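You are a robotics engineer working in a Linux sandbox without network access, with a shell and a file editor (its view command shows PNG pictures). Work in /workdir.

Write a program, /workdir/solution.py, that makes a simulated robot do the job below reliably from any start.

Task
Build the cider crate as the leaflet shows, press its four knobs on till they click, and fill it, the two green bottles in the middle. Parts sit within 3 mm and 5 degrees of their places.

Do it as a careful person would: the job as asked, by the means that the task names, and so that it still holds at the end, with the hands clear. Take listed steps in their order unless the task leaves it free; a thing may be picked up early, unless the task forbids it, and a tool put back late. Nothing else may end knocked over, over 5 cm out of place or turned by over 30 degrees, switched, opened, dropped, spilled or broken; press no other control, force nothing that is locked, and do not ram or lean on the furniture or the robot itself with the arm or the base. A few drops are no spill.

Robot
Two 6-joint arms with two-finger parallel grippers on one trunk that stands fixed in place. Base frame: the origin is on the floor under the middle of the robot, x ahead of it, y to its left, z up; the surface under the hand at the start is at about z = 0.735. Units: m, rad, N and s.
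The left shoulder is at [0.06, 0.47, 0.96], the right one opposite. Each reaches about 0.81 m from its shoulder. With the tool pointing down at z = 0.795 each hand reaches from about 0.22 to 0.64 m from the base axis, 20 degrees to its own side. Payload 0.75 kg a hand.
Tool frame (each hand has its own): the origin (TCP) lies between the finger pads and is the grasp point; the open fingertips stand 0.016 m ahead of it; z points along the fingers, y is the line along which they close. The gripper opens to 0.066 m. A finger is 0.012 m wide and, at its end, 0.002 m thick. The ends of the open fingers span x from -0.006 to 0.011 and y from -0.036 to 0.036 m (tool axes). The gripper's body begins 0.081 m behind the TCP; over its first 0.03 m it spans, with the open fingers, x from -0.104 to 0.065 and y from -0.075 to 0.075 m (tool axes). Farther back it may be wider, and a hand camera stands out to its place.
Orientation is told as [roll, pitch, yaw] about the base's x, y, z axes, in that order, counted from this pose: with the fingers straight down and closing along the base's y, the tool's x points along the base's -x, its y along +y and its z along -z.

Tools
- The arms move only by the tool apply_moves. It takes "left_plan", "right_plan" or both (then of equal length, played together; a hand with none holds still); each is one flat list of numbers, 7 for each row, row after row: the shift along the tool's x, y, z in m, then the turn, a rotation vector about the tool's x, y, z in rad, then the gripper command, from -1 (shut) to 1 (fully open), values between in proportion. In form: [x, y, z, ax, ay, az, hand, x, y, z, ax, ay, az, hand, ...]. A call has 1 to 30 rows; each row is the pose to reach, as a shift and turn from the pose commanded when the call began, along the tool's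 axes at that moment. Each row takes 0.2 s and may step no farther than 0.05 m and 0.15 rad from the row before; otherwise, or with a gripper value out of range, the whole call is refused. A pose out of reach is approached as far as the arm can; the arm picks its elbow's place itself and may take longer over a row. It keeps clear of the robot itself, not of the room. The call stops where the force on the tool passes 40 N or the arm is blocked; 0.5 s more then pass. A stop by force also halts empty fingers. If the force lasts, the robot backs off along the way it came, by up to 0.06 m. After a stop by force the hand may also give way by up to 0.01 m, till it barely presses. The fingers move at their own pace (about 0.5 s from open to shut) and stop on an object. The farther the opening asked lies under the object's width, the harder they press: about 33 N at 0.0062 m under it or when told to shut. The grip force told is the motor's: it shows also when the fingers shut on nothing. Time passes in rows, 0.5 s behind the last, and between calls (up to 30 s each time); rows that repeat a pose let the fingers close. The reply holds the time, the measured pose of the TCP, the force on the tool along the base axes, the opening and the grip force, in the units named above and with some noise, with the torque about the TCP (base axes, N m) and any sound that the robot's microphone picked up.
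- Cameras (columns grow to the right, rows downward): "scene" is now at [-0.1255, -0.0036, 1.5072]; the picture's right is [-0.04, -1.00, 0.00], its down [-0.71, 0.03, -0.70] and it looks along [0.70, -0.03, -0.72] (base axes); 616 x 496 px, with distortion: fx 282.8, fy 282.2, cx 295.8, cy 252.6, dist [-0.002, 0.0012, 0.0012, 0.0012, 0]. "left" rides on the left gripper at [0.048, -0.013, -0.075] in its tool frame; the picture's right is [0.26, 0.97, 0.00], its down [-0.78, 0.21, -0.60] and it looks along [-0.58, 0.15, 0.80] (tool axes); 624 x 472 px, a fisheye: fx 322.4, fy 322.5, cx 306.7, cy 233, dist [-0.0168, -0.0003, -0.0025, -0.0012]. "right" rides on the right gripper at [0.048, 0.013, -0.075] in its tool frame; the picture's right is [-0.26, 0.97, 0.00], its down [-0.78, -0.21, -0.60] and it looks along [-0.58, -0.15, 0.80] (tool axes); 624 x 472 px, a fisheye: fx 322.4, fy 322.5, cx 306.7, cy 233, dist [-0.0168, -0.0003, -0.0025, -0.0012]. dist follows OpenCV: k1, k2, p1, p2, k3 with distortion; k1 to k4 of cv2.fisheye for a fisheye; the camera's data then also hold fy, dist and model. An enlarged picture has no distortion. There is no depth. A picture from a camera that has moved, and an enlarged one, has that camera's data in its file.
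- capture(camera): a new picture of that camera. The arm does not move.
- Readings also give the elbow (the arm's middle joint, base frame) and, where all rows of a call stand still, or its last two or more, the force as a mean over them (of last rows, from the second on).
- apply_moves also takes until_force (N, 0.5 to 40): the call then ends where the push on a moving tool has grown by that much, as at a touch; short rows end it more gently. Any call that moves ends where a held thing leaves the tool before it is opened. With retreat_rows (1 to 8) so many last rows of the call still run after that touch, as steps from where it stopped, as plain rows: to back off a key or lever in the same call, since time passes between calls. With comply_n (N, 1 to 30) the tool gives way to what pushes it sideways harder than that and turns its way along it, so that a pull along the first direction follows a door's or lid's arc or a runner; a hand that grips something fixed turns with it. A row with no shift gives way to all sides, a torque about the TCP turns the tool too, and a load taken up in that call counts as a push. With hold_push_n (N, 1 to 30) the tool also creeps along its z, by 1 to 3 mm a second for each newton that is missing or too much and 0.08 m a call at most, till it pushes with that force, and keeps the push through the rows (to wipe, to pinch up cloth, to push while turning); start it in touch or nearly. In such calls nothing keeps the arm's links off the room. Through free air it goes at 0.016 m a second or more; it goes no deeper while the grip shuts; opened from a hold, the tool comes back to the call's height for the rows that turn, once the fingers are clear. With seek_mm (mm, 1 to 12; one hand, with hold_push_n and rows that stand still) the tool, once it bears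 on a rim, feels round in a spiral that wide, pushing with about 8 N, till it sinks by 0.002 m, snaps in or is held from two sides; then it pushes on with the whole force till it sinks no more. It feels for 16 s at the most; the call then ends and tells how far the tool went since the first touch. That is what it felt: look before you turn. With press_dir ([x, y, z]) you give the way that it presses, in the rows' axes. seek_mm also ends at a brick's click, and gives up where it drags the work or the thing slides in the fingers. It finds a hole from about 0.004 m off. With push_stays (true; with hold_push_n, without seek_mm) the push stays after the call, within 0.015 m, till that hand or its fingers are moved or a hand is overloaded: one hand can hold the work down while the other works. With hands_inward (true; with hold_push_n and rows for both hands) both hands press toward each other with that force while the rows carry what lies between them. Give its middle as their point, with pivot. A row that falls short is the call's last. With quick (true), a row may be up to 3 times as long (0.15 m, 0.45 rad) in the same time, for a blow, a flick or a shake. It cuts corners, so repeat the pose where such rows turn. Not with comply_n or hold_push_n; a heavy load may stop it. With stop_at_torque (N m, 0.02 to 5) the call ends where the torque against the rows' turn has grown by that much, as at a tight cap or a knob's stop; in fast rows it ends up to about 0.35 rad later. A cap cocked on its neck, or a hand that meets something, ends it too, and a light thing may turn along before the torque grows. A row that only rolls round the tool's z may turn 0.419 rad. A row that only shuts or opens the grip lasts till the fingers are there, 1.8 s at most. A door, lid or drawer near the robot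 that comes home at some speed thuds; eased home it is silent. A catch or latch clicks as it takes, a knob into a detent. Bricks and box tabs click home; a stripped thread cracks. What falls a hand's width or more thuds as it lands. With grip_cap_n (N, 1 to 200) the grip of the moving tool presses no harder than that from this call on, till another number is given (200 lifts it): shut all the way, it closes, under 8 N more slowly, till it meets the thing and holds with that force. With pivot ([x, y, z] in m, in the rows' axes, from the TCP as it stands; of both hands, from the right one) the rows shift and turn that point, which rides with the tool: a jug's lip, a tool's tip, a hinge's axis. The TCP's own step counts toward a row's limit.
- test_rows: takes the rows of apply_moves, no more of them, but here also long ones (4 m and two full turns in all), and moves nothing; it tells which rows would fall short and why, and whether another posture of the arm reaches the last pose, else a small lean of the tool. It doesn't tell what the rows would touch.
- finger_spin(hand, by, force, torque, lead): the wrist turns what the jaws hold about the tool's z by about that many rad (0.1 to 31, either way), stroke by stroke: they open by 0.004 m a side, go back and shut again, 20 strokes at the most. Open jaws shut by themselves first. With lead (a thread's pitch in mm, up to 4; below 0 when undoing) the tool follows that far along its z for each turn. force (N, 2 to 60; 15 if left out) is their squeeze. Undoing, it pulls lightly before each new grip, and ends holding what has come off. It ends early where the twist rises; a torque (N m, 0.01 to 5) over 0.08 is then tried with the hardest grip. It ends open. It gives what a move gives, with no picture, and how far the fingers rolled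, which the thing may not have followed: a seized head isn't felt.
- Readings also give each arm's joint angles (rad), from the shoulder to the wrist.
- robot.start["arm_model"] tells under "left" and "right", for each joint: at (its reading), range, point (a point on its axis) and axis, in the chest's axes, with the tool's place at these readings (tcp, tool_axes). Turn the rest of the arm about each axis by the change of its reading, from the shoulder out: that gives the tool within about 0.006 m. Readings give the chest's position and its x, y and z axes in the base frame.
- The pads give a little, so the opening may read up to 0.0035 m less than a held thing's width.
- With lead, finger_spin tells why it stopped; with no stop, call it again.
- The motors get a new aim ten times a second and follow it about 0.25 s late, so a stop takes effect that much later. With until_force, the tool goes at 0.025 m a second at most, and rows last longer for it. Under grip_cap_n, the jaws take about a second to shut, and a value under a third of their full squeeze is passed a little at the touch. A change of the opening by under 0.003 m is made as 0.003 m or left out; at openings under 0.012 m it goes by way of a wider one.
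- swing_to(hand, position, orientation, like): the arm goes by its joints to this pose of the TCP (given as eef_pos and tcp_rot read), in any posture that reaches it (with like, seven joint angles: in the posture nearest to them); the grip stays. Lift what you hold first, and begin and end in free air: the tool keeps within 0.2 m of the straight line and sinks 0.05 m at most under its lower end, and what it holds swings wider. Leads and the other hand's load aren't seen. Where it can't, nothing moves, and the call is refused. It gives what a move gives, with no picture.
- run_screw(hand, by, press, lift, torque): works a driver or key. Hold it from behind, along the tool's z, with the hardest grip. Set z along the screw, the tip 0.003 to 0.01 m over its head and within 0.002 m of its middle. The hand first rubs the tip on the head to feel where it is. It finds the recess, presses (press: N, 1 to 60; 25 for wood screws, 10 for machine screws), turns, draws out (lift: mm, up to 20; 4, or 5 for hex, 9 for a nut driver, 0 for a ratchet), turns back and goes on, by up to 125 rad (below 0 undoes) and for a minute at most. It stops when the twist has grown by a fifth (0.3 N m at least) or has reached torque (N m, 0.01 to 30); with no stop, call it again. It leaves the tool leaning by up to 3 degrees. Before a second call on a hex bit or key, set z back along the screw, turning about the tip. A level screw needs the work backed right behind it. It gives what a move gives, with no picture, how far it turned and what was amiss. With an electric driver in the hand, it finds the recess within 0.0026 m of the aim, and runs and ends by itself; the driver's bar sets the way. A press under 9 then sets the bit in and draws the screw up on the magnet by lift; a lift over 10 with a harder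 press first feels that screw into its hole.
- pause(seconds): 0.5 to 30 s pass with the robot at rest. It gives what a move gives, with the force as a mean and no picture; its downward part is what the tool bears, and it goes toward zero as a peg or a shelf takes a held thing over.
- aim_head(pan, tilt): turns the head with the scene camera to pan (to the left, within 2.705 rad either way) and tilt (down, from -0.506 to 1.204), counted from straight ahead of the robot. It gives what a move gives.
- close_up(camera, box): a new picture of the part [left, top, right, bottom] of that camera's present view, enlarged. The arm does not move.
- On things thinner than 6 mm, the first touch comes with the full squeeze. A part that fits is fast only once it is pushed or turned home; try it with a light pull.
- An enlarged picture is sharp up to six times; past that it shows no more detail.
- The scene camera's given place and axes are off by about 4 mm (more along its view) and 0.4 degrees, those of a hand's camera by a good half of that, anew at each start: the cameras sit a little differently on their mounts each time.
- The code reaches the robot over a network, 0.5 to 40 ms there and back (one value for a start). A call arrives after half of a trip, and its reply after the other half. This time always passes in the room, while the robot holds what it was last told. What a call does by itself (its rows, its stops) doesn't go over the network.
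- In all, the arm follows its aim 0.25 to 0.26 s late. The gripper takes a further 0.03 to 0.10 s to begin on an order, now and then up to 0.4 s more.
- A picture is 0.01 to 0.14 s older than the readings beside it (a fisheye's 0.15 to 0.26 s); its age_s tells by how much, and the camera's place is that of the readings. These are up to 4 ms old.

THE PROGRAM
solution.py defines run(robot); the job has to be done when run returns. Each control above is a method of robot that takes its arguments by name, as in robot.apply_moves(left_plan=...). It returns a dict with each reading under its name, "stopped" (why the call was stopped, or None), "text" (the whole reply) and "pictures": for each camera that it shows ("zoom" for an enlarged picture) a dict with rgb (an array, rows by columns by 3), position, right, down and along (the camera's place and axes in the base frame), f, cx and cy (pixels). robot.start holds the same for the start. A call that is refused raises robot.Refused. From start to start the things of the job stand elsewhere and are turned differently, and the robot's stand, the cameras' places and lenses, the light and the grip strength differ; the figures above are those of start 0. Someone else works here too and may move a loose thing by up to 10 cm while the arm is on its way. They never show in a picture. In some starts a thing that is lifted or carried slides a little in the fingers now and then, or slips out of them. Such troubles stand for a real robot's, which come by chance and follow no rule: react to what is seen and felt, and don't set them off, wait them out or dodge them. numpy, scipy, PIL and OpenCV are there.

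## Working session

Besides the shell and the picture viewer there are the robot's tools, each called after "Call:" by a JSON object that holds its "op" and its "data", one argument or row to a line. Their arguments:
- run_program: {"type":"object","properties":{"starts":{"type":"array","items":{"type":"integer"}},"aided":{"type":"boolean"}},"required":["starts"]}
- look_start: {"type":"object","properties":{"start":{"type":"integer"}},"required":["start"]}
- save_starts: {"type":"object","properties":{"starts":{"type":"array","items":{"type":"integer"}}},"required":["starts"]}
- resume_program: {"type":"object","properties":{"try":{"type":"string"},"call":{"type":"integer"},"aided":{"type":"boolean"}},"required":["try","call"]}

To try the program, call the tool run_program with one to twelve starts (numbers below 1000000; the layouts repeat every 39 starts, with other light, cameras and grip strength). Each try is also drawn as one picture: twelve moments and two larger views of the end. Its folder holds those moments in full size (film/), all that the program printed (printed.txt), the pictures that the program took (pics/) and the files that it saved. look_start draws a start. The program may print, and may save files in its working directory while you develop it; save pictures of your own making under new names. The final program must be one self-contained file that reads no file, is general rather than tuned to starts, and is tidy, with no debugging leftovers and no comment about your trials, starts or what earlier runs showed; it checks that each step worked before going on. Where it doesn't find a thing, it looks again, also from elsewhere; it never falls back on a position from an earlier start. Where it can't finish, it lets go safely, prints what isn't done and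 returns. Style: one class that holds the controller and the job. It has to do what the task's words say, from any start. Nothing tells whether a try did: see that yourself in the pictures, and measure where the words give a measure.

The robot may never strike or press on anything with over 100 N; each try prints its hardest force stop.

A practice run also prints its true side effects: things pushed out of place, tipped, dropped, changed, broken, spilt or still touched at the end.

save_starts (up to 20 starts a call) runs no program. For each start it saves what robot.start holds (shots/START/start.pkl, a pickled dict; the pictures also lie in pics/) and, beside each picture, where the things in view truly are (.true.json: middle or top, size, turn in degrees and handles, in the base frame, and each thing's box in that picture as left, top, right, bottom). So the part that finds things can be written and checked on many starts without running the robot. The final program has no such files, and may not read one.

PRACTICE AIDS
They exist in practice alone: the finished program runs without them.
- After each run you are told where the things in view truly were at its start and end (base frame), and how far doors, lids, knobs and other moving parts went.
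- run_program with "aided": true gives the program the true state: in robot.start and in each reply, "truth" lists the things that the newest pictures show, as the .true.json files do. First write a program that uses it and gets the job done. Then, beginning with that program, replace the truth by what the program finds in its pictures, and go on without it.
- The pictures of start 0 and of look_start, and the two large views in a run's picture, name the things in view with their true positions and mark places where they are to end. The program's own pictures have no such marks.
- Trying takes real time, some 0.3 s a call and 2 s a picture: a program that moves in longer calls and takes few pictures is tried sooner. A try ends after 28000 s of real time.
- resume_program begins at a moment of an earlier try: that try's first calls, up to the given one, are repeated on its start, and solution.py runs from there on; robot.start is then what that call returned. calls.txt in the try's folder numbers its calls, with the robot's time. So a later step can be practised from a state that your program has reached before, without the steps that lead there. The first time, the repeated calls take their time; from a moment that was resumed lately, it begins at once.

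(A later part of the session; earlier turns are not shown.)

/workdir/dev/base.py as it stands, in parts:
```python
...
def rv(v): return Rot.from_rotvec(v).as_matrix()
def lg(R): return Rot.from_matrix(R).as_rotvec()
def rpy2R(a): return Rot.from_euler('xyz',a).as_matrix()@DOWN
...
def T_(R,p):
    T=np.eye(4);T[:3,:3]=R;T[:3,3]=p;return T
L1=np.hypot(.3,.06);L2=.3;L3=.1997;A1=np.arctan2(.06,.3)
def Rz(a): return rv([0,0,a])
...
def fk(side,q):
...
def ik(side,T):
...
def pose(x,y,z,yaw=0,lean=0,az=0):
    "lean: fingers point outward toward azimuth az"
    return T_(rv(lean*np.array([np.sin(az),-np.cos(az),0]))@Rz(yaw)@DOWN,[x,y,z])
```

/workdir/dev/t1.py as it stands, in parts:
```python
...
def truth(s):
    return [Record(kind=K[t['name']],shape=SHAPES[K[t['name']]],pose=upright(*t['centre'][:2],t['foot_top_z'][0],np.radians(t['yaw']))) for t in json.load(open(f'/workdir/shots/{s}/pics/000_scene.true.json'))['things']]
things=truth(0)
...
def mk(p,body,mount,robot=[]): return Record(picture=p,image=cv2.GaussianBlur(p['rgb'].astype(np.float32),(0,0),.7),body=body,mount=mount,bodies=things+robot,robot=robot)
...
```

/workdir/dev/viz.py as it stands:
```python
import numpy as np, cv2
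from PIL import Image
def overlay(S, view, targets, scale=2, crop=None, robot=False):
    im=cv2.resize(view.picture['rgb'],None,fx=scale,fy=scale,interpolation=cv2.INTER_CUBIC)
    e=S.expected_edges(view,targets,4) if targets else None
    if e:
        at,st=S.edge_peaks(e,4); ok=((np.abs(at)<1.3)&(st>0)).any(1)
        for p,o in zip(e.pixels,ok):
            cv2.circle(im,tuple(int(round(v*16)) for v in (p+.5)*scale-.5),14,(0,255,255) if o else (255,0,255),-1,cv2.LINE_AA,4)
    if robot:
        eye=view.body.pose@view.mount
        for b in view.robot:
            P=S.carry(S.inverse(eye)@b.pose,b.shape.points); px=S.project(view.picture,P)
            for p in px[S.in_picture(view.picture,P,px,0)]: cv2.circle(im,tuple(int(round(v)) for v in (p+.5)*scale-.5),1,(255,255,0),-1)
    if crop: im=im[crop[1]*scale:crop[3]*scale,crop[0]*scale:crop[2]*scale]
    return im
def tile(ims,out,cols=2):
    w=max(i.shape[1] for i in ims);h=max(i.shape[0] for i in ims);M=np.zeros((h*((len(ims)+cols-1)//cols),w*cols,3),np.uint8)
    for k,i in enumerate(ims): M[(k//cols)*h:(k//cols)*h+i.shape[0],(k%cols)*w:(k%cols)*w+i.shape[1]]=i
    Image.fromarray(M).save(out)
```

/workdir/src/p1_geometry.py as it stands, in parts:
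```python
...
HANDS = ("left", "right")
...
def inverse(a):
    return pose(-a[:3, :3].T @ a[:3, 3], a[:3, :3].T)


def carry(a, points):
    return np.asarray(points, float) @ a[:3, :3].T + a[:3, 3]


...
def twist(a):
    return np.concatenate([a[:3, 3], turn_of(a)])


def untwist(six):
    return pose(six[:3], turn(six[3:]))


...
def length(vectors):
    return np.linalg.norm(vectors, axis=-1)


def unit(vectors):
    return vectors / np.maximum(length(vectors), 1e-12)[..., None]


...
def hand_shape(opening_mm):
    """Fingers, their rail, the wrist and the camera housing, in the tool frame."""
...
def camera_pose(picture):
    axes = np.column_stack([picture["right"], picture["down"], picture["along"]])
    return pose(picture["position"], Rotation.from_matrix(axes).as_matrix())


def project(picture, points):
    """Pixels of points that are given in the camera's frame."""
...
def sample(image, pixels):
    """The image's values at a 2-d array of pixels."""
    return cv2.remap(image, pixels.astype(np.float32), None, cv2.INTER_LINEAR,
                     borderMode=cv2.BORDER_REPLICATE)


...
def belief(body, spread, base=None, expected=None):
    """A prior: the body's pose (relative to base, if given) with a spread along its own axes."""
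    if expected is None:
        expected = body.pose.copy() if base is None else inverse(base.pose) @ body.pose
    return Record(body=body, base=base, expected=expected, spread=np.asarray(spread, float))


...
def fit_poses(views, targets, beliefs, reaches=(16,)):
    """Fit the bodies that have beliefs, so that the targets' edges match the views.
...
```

View /workdir/v/a.png

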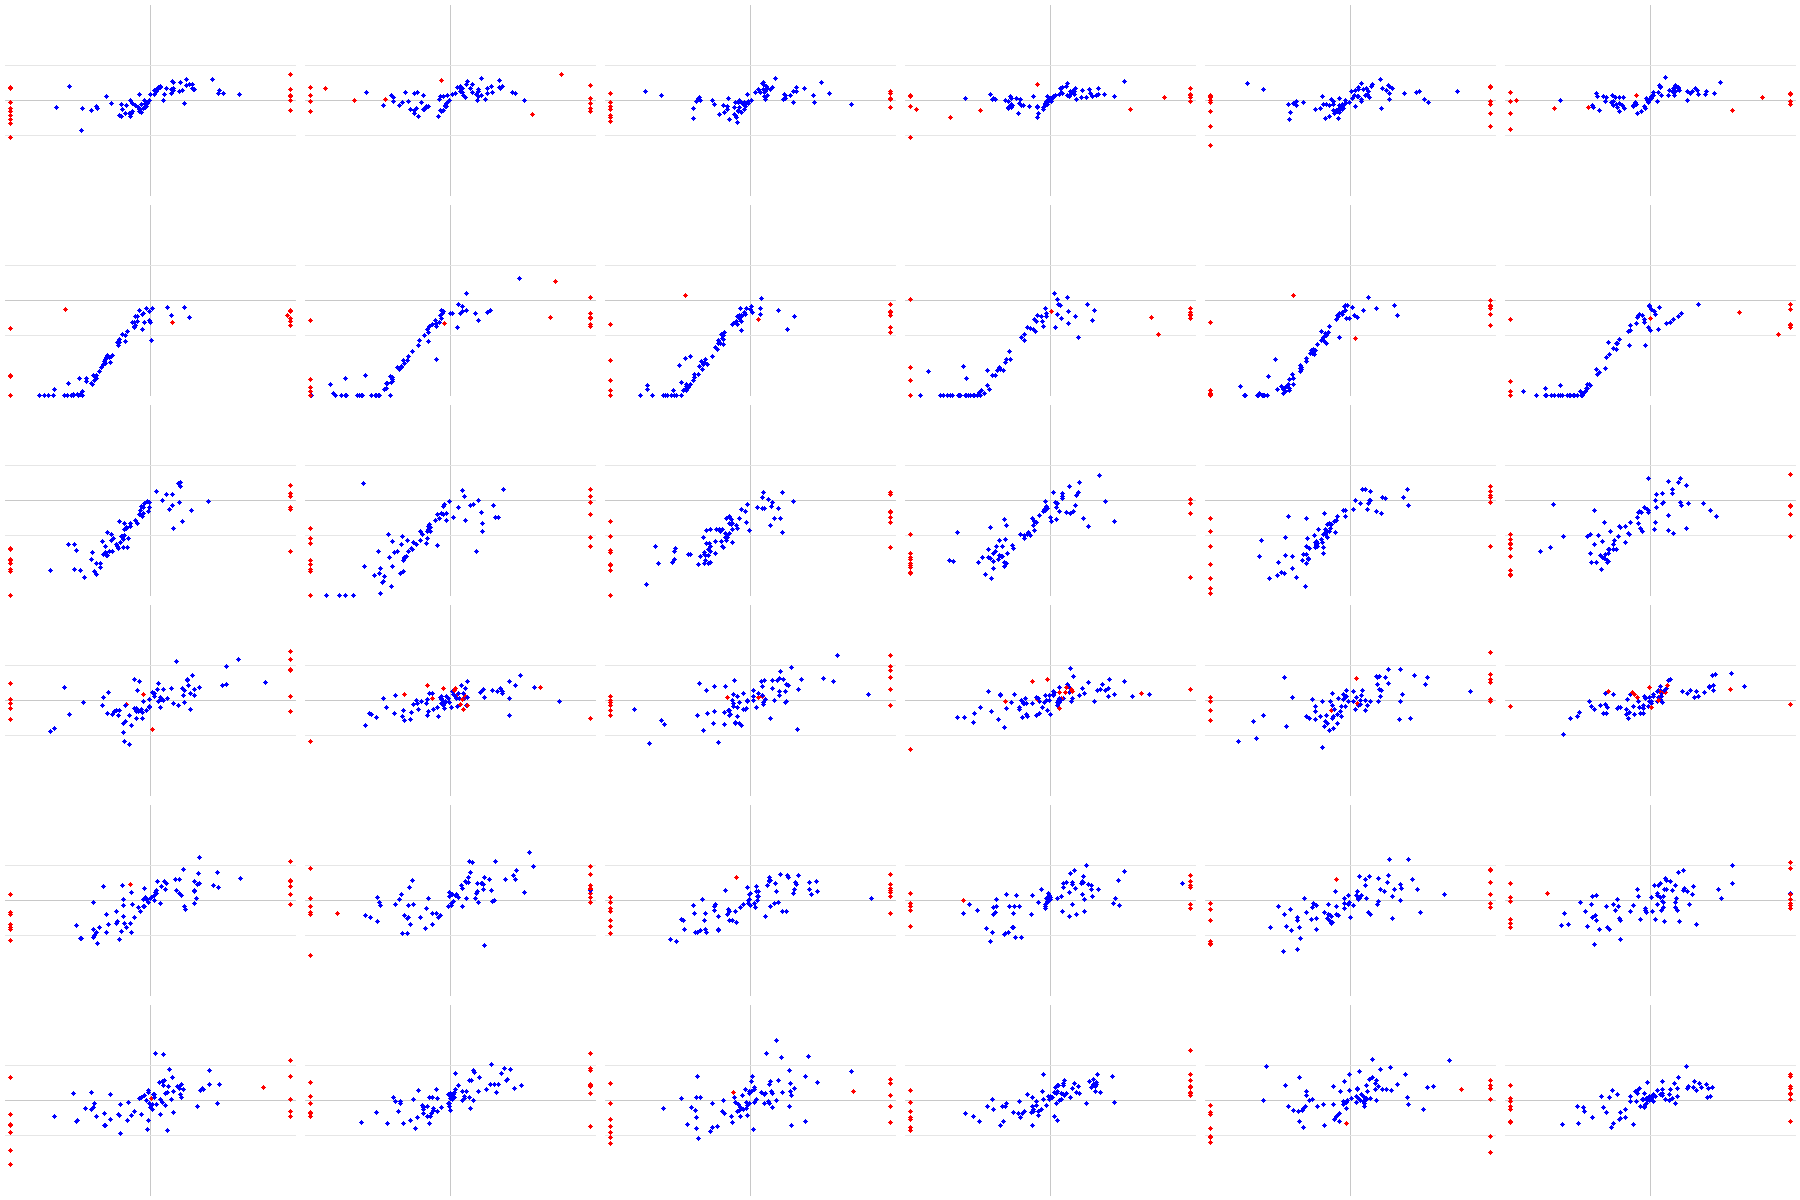

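```bash
cd /workdir/dev; sed -i 's/A1=np.arctan2(.06,.3)/A1=.1957/' base.py; cat > t5.py <<'EOF'
from t1 import *
import t1
out={}
for s in (1,2,3):
    L=pickle.load(open(f'/workdir/runs/006_start{s}/log.pkl','rb'))
    things[:]=truth(s)
    sc=[l['pictures']['zoom'] for l in L if l['tag']=='scene']
    head=Record(pose=camera_pose(sc[0])); V=[mk(p,head,np.eye(4)) for p in sc]; p0=head.pose.copy()
    tg=things[:11]
    fit_poses(V,tg,[belief(head,[.004,.004,.006,.007,.007,.007])],(30,12))
    pri=[belief(b,[.0004,.0004,1e-5,1e-5,1e-5,.006]) for b in tg]
    r=fit_poses(V,tg,[belief(head,[.004,.004,.006,.007,.007,.007])]+pri,())
    print(s,'head',twist(inverse(p0)@head.pose)*1e3,r.found.sum()/r.expected.sum())
    R=[];prev=None
    for l in L:
        if l['tag']=='view':
            h,p=list(l['pictures'].items())[0]; st=l['state']
            T=base.T_(base.rpy2R(st[h+'_tcp_rot']),st[h+'_eef_pos']); M=inverse(T)@camera_pose(p)
            hand=Record(pose=T.copy(),shape=hand_shape(66)); v=mk(p,hand,M,[hand])
            r=fit_poses([v],tg,[belief(hand,[.006,.006,.006,.05,.05,.05])],(45,16))
            R.append((h,T,hand,v,r.found.sum(),r.expected.sum(),l['cmd'][h]))
    good=[x for x in R if x[4]>150 and x[4]>.65*x[5]]
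    print(len(R),len(good),[(int(x[4]),int(x[5])) for x in R if not(x[4]>150 and x[4]>.65*x[5])])
    r=fit_poses(V+[x[3] for x in good],tg,[belief(head,[.004,.004,.006,.007,.007,.007])]+pri+[belief(x[2],[.01]*3+[.05]*3) for x in good],())
    out[s]=[(x[0],x[1],x[2].pose,r.scatter[id(x[2])],x[6]) for x in good]
pickle.dump(out,open('/workdir/v/t5.pkl','wb'))
EOF
python3 t5.py; cat > t6.py <<'EOF'
import sys,pickle; from base import *
from scipy.optimize import least_squares
np.set_printoptions(precision=2,suppress=True,linewidth=200)
out=pickle.load(open('/workdir/v/t5.pkl','rb'))
def tw(T): return np.r_[T[:3,3],lg(T[:3,:3])]
def un(x): return T_(rv(x[3:]),x[:3])
for s,R in out.items():
  for h in('left','right'):
    D=[r for r in R if r[0]==h]
    def model(x,T,mode):
        q=ik(h,T); M=fk(h,q+x[:6]*mode[0]); 
        M=M@un(x[6:12]*mode[1]); M[:3,3]+=x[12:15]*mode[2]
        A=Rz(q[0]*(1 if h=='right' else -1)); M[:3,3]+=A@x[15:18]*mode[3]
        M[:3,:3]=rv(A@x[18:21]*mode[4])@M[:3,:3]
        return M
    for mode in [(1,0,0,0,0),(1,1,0,0,0),(1,1,1,0,0),(1,1,0,1,0),(1,1,1,1,1)]:
        f=lambda x:np.concatenate([tw(np.linalg.inv(model(x,d[1],mode))@d[2]) for d in D])
        sg=np.concatenate([np.sqrt(np.diag(d[3])+np.array([.0004]*3+[.002]*3)**2) for d in D])
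        r=least_squares(lambda x:np.r_[f(x)/sg,x/np.r_[[.04]*6,[.004]*3,[.01]*3,[.005]*6,[.03]*3]],np.zeros(21))
        e=f(r.x).reshape(-1,6)
        print(s,h,mode,len(D),'rms mm',e[:,:3].std(0)*1e3,'deg',np.degrees(e[:,3:].std(0)), *( ('dq',np.degrees(r.x[:6]),'tool',r.x[6:9]*1e3,np.degrees(r.x[9:12])) if mode==(1,1,0,0,0) else ()))
EOF
python3 t6.py
```

```text
1 head [-0.02  0.85 -5.19 -5.91  2.03 -6.34] 0.9184461023925907
38 38 []
2 head [ 3.57 -0.67 -3.83 -1.03  2.3  -0.83] 0.9415160642570282
38 38 []
3 head [ 5.08 -2.8   2.15 -3.22 -0.92  0.4 ] 0.9351614556637622
38 38 []
1 left (1, 0, 0, 0, 0) 19 rms mm [1.45 1.44 0.66] deg [0.23 0.12 0.14]
1 left (1, 1, 0, 0, 0) 19 rms mm [0.61 0.73 0.6 ] deg [0.18 0.1  0.1 ] dq [-0.18  0.2  -0.26  0.43 -0.09  1.99] tool [ 1.33 -0.64 -4.88] [ 0.16 -0.28 -0.12]
1 left (1, 1, 1, 0, 0) 19 rms mm [0.63 0.7  0.55] deg [0.17 0.1  0.1 ]
1 left (1, 1, 0, 1, 0) 19 rms mm [0.63 0.74 0.58] deg [0.17 0.1  0.1 ]
1 left (1, 1, 1, 1, 1) 19 rms mm [0.62 0.61 0.51] deg [0.16 0.1  0.09]
1 right (1, 0, 0, 0, 0) 19 rms mm [1.34 1.13 1.11] deg [0.11 0.17 0.12]
1 right (1, 1, 0, 0, 0) 19 rms mm [0.85 0.79 1.22] deg [0.08 0.15 0.12] dq [-0.06  0.19  0.37  0.29 -0.62  0.65] tool [-1.29 -1.72 -2.87] [ 0.13 -0.23  0.04]
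1 right (1, 1, 1, 0, 0) 19 rms mm [0.82 0.79 1.23] deg [0.08 0.15 0.13]
1 right (1, 1, 0, 1, 0) 19 rms mm [0.82 0.78 1.23] deg [0.08 0.15 0.13]
1 right (1, 1, 1, 1, 1) 19 rms mm [0.78 0.77 1.12] deg [0.08 0.15 0.14]
2 left (1, 0, 0, 0, 0) 19 rms mm [1.15 1.74 0.58] deg [0.23 0.23 0.15]
2 left (1, 1, 0, 0, 0) 19 rms mm [1.03 1.78 0.68] deg [0.18 0.15 0.12] dq [-1.42  0.79 -0.8   1.99  2.38  3.42] tool [-1.82  0.68 -2.04] [ 0.26 -0.11 -0.21]
2 left (1, 1, 1, 0, 0) 19 rms mm [0.63 0.69 0.56] deg [0.13 0.15 0.07]
2 left (1, 1, 0, 1, 0) 19 rms mm [1.07 1.62 0.42] deg [0.13 0.15 0.08]
2 left (1, 1, 1, 1, 1) 19 rms mm [0.54 0.53 0.52] deg [0.11 0.13 0.07]
2 right (1, 0, 0, 0, 0) 19 rms mm [1.2  2.   1.66] deg [0.18 0.13 0.15]
2 right (1, 1, 0, 0, 0) 19 rms mm [1.09 1.23 1.06] deg [0.17 0.12 0.15] dq [ 0.54 -1.14  1.74  0.41 -3.16  1.18] tool [ 3.17  0.54 -3.62] [ 0.06 -0.14  0.07]
2 right (1, 1, 1, 0, 0) 19 rms mm [0.62 0.59 0.65] deg [0.07 0.12 0.14]
2 right (1, 1, 0, 1, 0) 19 rms mm [0.83 0.83 0.66] deg [0.07 0.12 0.14]
2 right (1, 1, 1, 1, 1) 19 rms mm [0.62 0.57 0.63] deg [0.07 0.12 0.14]
3 left (1, 0, 0, 0, 0) 19 rms mm [0.75 0.87 0.64] deg [0.1  0.22 0.1 ]
3 left (1, 1, 0, 0, 0) 19 rms mm [0.65 0.87 0.62] deg [0.11 0.19 0.1 ] dq [ 0.54  0.6  -0.46 -2.09  0.43 -5.71] tool [-0.55  1.01 -0.  ] [0.09 0.05 0.36]
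3 left (1, 1, 1, 0, 0) 19 rms mm [0.7  0.6  0.48] deg [0.11 0.18 0.09]
3 left (1, 1, 0, 1, 0) 19 rms mm [0.69 0.8  0.56] deg [0.11 0.18 0.1 ]
3 left (1, 1, 1, 1, 1) 19 rms mm [0.59 0.54 0.5 ] deg [0.1  0.16 0.1 ]
3 right (1, 0, 0, 0, 0) 19 rms mm [1.79 1.36 1.59] deg [0.22 0.16 0.16]
3 right (1, 1, 0, 0, 0) 19 rms mm [1.32 1.32 1.61] deg [0.22 0.14 0.15] dq [-0.59  0.76 -0.62 -0.09  1.41 -4.25] tool [ 1.17  1.74 -1.71] [-0.24 -0.27 -0.27]
3 right (1, 1, 1, 0, 0) 19 rms mm [0.89 0.78 1.2 ] deg [0.12 0.13 0.17]
3 right (1, 1, 0, 1, 0) 19 rms mm [1.11 1.01 1.24] deg [0.12 0.13 0.17]
3 right (1, 1, 1, 1, 1) 19 rms mm [0.83 0.72 1.19] deg [0.12 0.13 0.17]
```

```bash
cd /workdir/dev
cat > t7.py <<'EOF'
from t1 import *
from scipy.optimize import least_squares
from scipy.sparse import lil_matrix
D=[]
for s in range(39):
    d=pickle.load(open(f'/workdir/shots/{s}/start.pkl','rb'))
    for h in HANDS:
        p=d['pictures'][h]; T=base.T_(base.rpy2R(d[h+'_tcp_rot']),d[h+'_eef_pos']); M=inverse(T)@camera_pose(p)
        D.append((s,h,p,M,d[h+'_opening']))
for h in HANDS:
    A=np.array([twist(x[3]) for x in D if x[1]==h]); print(h,A.mean(0)*1e3,A.std(0)*1e3, np.std([x[2]['f'] for x in D if x[1]==h]), min(x[2]['f'] for x in D),max(x[2]['f'] for x in D))
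# mean picture in a virtual pinhole looking at the finger tips
ims=[]
for h in HANDS:
    acc=[]
    for s,hh,p,M,o in D:
        if hh!=h: continue
        y,x=np.meshgrid(np.linspace(-.06,.06,900),np.linspace(.03,-.05,600))
        P=np.stack([x,y,np.full_like(x,.016)],-1)
        acc.append(sample(p['rgb'],project(p,carry(inverse(M),P))))
    ims+= [np.clip(np.median(acc,0)*1.8,0,255).astype(np.uint8), np.clip(acc[0]*1.8,0,255).astype(np.uint8)]
for im in ims:
    for yy in(-.033,0,.033): cv2.line(im,(int((yy+.06)/.12*899),0),(int((yy+.06)/.12*899),599),(255,255,0),1)
    cv2.line(im,(0,int(.03/.08*599)),(899,int(.03/.08*599)),(255,255,0),1)
tile(ims,'/workdir/v/a.png')
EOF
python3 t7.py
```

```text
left [  47.71  -12.78  -75.11 -544.03 -418.63 1264.26] [0.56 0.51 0.17 0.99 1.29 1.34] 5.684341886080802e-14 322.4 322.4
right [  47.77   12.64  -74.49 -448.44 -582.52 1759.17] [0.49 0.49 0.21 1.01 1.26 1.15] 5.684341886080802e-14 322.4 322.4
```

View /workdir/v/a.png

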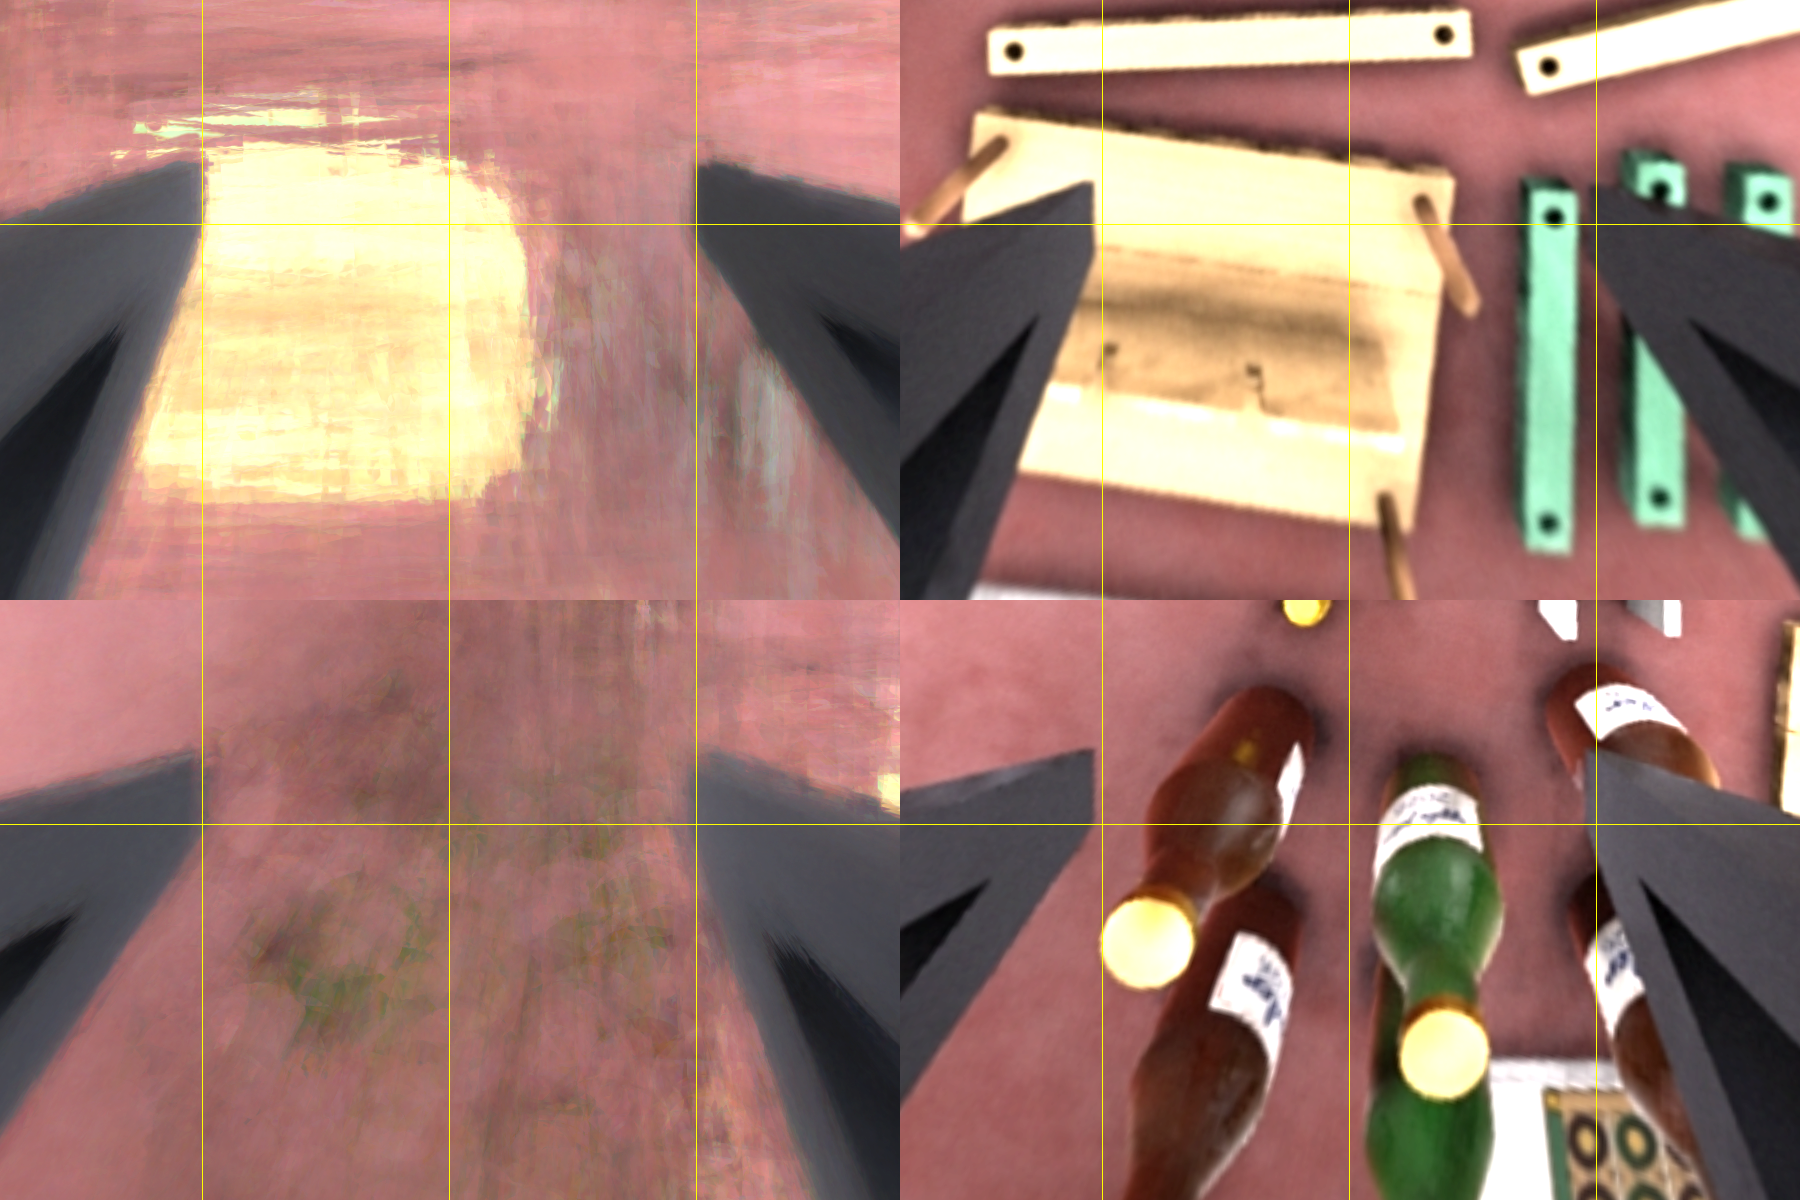

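```bash
cd /workdir/dev; cat > t8.py <<'EOF'
from t1 import *
from scipy.optimize import least_squares
D=[]
M0={'left':untwist(np.array([47.71,-12.78,-75.11,-544.03,-418.63,1264.26])/1e3),'right':untwist(np.array([47.77,12.64,-74.49,-448.44,-582.52,1759.17])/1e3)}
for s in range(39):
    d=pickle.load(open(f'/workdir/shots/{s}/start.pkl','rb'))
    for h in HANDS:
        p=d['pictures'][h]; D.append(Record(h=h,p=p,M=M0[h].copy(),gap=d[h+'_opening']/2,img=cv2.GaussianBlur(p['rgb'].astype(np.float32),(0,0),.7),x=np.zeros(6)))
def pts(th,gap):
    x0,x1,t,xb0,xb1,tb,gb=th; out=[]
    for s in(-1,1):
        A=np.array([x1,s*(gap+t),.016]);A2=np.array([x1,s*gap,.016]);B=np.array([x0,s*gap,.016]);Ab=np.array([xb1,s*(gap+tb),-.03]);Bb=np.array([xb0,s*(gap+gb),-.03])
        for a,b,lo,hi,n in((A2,B,.2,.8,5),(A,Ab,.05,.6,14),(B,Bb,.05,.7,14)):
            out+=[(a+u*(b-a),b-a,np.array([.003,s*(gap+.004),.008])) for u in np.linspace(lo,hi,n)]
    return [np.array(v) for v in zip(*out)]
def pix(d,th,x,P=None): return project(d.p,carry(inverse(untwist(x)@d.M),pts(th,d.gap)[0] if P is None else P))
def measure(d,th,R):
    P,T,C=pts(th,d.gap); u=pix(d,th,d.x); t=unit(pix(d,th,d.x,P+1e-3*T)-u); n=t[:,::-1]*(1,-1); n*=np.sign(((u-pix(d,th,d.x,C))*n).sum(1))[:,None]
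    c=sample(d.img,u[:,None]+np.arange(-R-2,R+3)[:,None]*n[:,None]); g=length(c[:,2:]-c[:,:-2])*(c[:,2:,0]>c[:,:-2,0])
    dark=(np.abs(c[:,:-2,0]-c[:,:-2,2])<.45*c[:,:-2].max(2))&(c[:,:-2].max(2)<110)
    sc=(np.minimum(g,25)+.05*g)*dark*np.exp(-.5*(np.arange(-R-1,R+2)/R)**2)
    k=sc[:,1:-1].argmax(1)+1;i=np.arange(len(k)); a,b,c2=g[i,k-1],g[i,k],g[i,k+1]
    d.u=u+n*(k-R-1+np.clip(.5*(a-c2)/np.minimum(a-2*b+c2,-1e-6),-1,1))[:,None]; d.n=n; d.w=sc[i,k]>8
th=np.array([-.001,.009,.002,-.012,.016,.02,0])
def res(d,th,x): return ((pix(d,th,x)-d.u)*d.n).sum(1)*d.w
for R in(18,12,8,5,4,3,3):
    H=np.eye(7)*1e2;H[6,6]=H[2,2]=1e8;g=np.zeros(7);g[6]=1e8*th[6];g[2]=1e8*(th[2]-.002)
    for d in D:
        measure(d,th,R); sg=np.array([.003]*3+[.004]*3)
        r=least_squares(lambda x:np.r_[res(d,th,x),x/sg],d.x,loss='soft_l1',x_scale=1e-3,max_nfev=12); d.x=r.x
        e=res(d,th,d.x); w=1/(1+e**2)
        Jx=np.array([(res(d,th,d.x+1e-5*v)-e)/1e-5 for v in np.eye(6)]).T; Jt=np.array([(res(d,th+1e-5*v,d.x)-e)/1e-5 for v in np.eye(7)]).T
        Hx=Jx.T*w@Jx+np.diag(sg**-2); gx=Jx.T*w@e+d.x/sg**2; C=Jt.T*w@Jx
        H+=Jt.T*w@Jt-C@np.linalg.solve(Hx,C.T); g+=Jt.T*w@e-C@np.linalg.solve(Hx,gx); d.e=e
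    th=th-np.linalg.solve(H,g); X=np.array([d.x for d in D]); print(R,th*1e3,'mean',X.mean(0)*1e3,'sd',X.std(0)*1e3,np.median([np.abs(d.e).mean() for d in D]))
for k in range(8): print(k//2,D[k].h,twist(inverse(D[k].M)@untwist(D[k].x)@D[k].M)[:3]*1e3,(carry(untwist(D[k].x),D[k].M[:3,3])-D[k].M[:3,3])*1e3)
EOF
python3 t8.py
```

```text
18 [ -1.29   8.56   1.94 -12.37  19.21  17.27   1.29] mean [-0.4   0.4  -0.5   0.49 39.71 -0.76] sd [ 1.64  1.23  2.47 15.11 17.19 11.47] 1.4052547319991713
12 [ -1.39   8.46   1.88 -12.36  19.69  14.63   1.46] mean [ 0.07  0.39 -0.69 -0.45  0.78 -0.99] sd [1.77 1.27 2.54 8.97 3.59 9.39] 0.8322781990279966
8 [ -1.42   8.46   1.82 -12.5   19.83  14.47   1.6 ] mean [ 0.02  0.4  -0.94 -0.77  0.85 -0.99] sd [ 1.76  1.28  2.65  9.58  3.63 10.  ] 0.5451392187700341
5 [ -1.41   8.47   1.82 -12.5   19.94  14.14   1.61] mean [ 0.03  0.41 -0.9  -0.71  0.06 -0.74] sd [1.76 1.27 2.58 8.89 3.1  8.78] 0.40731383731044435
4 [ -1.41   8.47   1.81 -12.54  20.01  13.92   1.64] mean [ 0.03  0.4  -0.89 -0.73  0.01 -0.57] sd [1.76 1.25 2.56 8.92 3.17 7.71] 0.3896484344607815
3 [ -1.4    8.48   1.81 -12.54  20.03  13.88   1.65] mean [ 0.02  0.4  -0.86 -0.73 -0.02 -0.43] sd [1.76 1.25 2.56 8.68 2.06 6.77] 0.3359430810973917
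3 [ -1.4    8.49   1.82 -12.55  20.01  13.96   1.66] mean [ 0.02  0.4  -0.86 -0.67  0.01 -0.27] sd [1.76 1.25 2.57 8.69 2.1  6.01] 0.32440263345362985
0 left [ 2.26 -0.36 -2.76] [ 2.45  1.69 -2.  ]
0 right [ 0.48  0.91 -0.36] [-0.62  0.33 -0.83]
1 left [ 0.63  1.1  -4.02] [ 1.62  0.22 -3.88]
1 right [-3.68  0.33 -1.15] [ 1.35 -3.45 -1.12]
2 left [ 0.85  1.67 -0.45] [-0.82  1.1  -1.36]
2 right [-1.25  0.57 -4.57] [ 2.52 -0.62 -4.01]
3 left [1.29 0.66 0.93] [-0.72  1.52  0.35]
3 right [-0.4  -1.41  0.04] [ 1.17 -0.1   0.87]
```

```bash
cd /workdir/dev
cat > t9.py <<'EOF'
import sys,pickle; from base import *
np.set_printoptions(precision=1,suppress=True,linewidth=200)
R=[]
for s in (1,2,3):
    L=pickle.load(open(f'/workdir/runs/006_start{s}/log.pkl','rb'))
    for h in ('left','right'):
        prev=None
        for l in L:
            if l.get('hand')==h:
                M=T_(rpy2R(l[h+'_tcp_rot']),l[h+'_eef_pos']); q=ik(h,M); qc=ik(h,l['cmd'][h])
                if prev is not None and l['tag'] in('small','big'): R.append((l['tag'],s,h,q,qc,q-prev,M,np.array(l[h+'_contact_force'])))
                prev=q
for j in range(6):
  for tag in('small','big'):
    X=[];Y=[];G=[]
    for t,s,h,q,qc,dq,M,F in R:
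        if t==tag and abs(dq[j])>(.003 if tag=='small' else .03):
            re=L1*np.sin(q[1]+A1); rw=L2*np.sin(q[1]+q[2]); az=q[0]*(1 if h=='right' else -1); rt=L3*(M[:2,2]@[np.cos(az),np.sin(az)]); tt=L3*(M[:2,2]@[-np.sin(az),np.cos(az)])*(1 if h=='right' else -1)
            f={0:[],1:[re+.55*rw+.2*rt],2:[rw+.3*rt],3:[tt],4:[rt],5:[]}[j]
            X.append([np.sign(dq[j]),*f,*([1] if j in(1,2) else []),*([np.sign(dq[j])*f[0]] if j==1 else [])]);Y.append((qc[j]-q[j])*1e3);G.append(s*2+(h=='left'))
    X=np.array(X);Y=np.array(Y);G=np.array(G);c=np.linalg.lstsq(X,Y,rcond=None)[0];e=Y-X@c
    print(j+1,tag,len(Y),c,'sd %.1f'%e.std(),'band by run',np.array([(e*X[:,0])[G==g].mean() for g in range(2,8)]),'mean by run',np.array([e[G==g].mean() for g in range(2,8)]))
EOF
python3 t9.py; python3 - <<'EOF'
import pickle,json,numpy as np,sys
sys.path[:0]=['/workdir/src']
from p1_geometry import *
np.set_printoptions(precision=2,suppress=True,linewidth=200)
C={}
for s in range(39):
    d=pickle.load(open(f'/workdir/shots/{s}/start.pkl','rb'))
    for cam in('scene','left'):
      p=d['pictures'][cam]; im=p['rgb'].reshape(-1,3).astype(float)
      r,g,b=im.T
      for k,m in(('red',(r>1.35*g)&(r>1.3*b)&(r>70)),('wood',(r>150)&(r>1.05*g)&(r<1.3*g)&(g>1.15*b)&(g<1.7*b)),('green',(g>1.3*r)&(g>90)&(b>r)),('white',(im.min(1)>170)&(np.ptp(im,axis=1)<30))):
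        if m.sum()>20: C.setdefault((cam,k),[]).append(np.median(im[m],0))
for k,v in C.items():
    v=np.array(v); ch=np.stack([v[:,0]/v[:,1],v[:,2]/v[:,1]],1); print(k,len(v),v.min(0),v.max(0),'r/g,b/g',ch.min(0),ch.max(0))
EOF
```

```text
1 small 294 [1.7] sd 1.8 band by run [-0.1  1.  -0.4 -0.2 -0.2 -0.1] mean by run [0.8 0.4 0.6 0.4 0.8 0.3]
1 big 84 [1.3] sd 3.5 band by run [-1.6  1.2  0.4  0.4 -0.2 -0.3] mean by run [ 0.3 -0.9 -1.2 -1.  -1.  -1.5]
2 small 154 [  6.  -42.3  -3.9  19.8] sd 4.0 band by run [-0.1  0.   0.5 -0.8 -0.3  0.6] mean by run [-0.3 -0.5  0.1  0.9 -0.5  0.6]
2 big 80 [ -4.4 -41.2  -4.9  54.9] sd 3.6 band by run [ 0.7 -0.5 -0.8 -0.8 -0.2  1.8] mean by run [ 0.4  0.3  0.3  0.5 -1.4 -0.1]
3 small 231 [  5.4 -97.7  20.8] sd 5.5 band by run [ 1.4  0.2  0.7 -0.9 -1.5  0.1] mean by run [-3.1  0.5  0.8  0.1  2.  -0.4]
3 big 90 [   7.1 -114.9   24.3] sd 6.0 band by run [ 0.4  1.2 -0.7 -1.3 -0.3  0.8] mean by run [-1.3 -0.7 -0.5 -0.5  2.2  0.7]
4 small 318 [ 2.1 37.9] sd 3.4 band by run [-0.4  0.1 -0.4  0.   0.4  0.3] mean by run [-0.   0.1 -0.1  0.2  0.4 -0.2]
4 big 44 [ 3.4 19.9] sd 4.8 band by run [-0.2 -0.1  2.9  0.2 -3.3 -0.2] mean by run [-5.5  3.2 -4.   2.6 -1.3  1.7]
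5 small 314 [  3.2 -18. ] sd 4.3 band by run [-0.4  1.1 -0.1  0.4 -1.2  0.3] mean by run [ 1.   0.1 -0.7 -0.7 -1.4 -0.6]
5 big 87 [  3.3 -17.3] sd 4.3 band by run [-0.2  1.1 -0.8 -0.5 -1.3  1.9] mean by run [ 0.6 -0.1  1.  -0.1  0.4 -1.1]
6 small 324 [1.7] sd 4.1 band by run [ 1.  -0.7  0.4 -0.6  0.4 -0.5] mean by run [ 0.6 -0.5  0.   0.5  0.6  1.4]
6 big 87 [3.4] sd 5.5 band by run [-0.4  1.4  1.1 -0.2 -1.4 -0.5] mean by run [ 1.7 -2.9  0.5 -2.7  0.2 -4.3]
('scene', 'red') 39 [92. 59. 61.] [142.  95.  91.] r/g,b/g [1.44 0.86] [1.65 1.05]
('scene', 'wood') 39 [166. 154. 125.] [252. 214. 163.] r/g,b/g [1.08 0.74] [1.21 0.83]
('scene', 'green') 39 [ 80.5 114.  102. ] [135. 186. 150.] r/g,b/g [0.65 0.74] [0.75 1.23]
('scene', 'white') 39 [174. 176. 175.] [206. 202. 206.] r/g,b/g [0.91 0.91] [1.07 1.04]
('left', 'red') 39 [89. 59. 62.] [141.  94.  94.] r/g,b/g [1.43 0.93] [1.6  1.08]
('left', 'wood') 39 [168. 155. 124.] [236. 217. 176.] r/g,b/g [1.07 0.74] [1.17 0.83]
('left', 'green') 39 [ 80. 124. 108.] [127.  186.5 158. ] r/g,b/g [0.63 0.79] [0.71 0.9 ]
('left', 'white') 39 [174. 176. 173.] [222. 228. 230.] r/g,b/g [0.94 0.97] [1.04 1.04]
```

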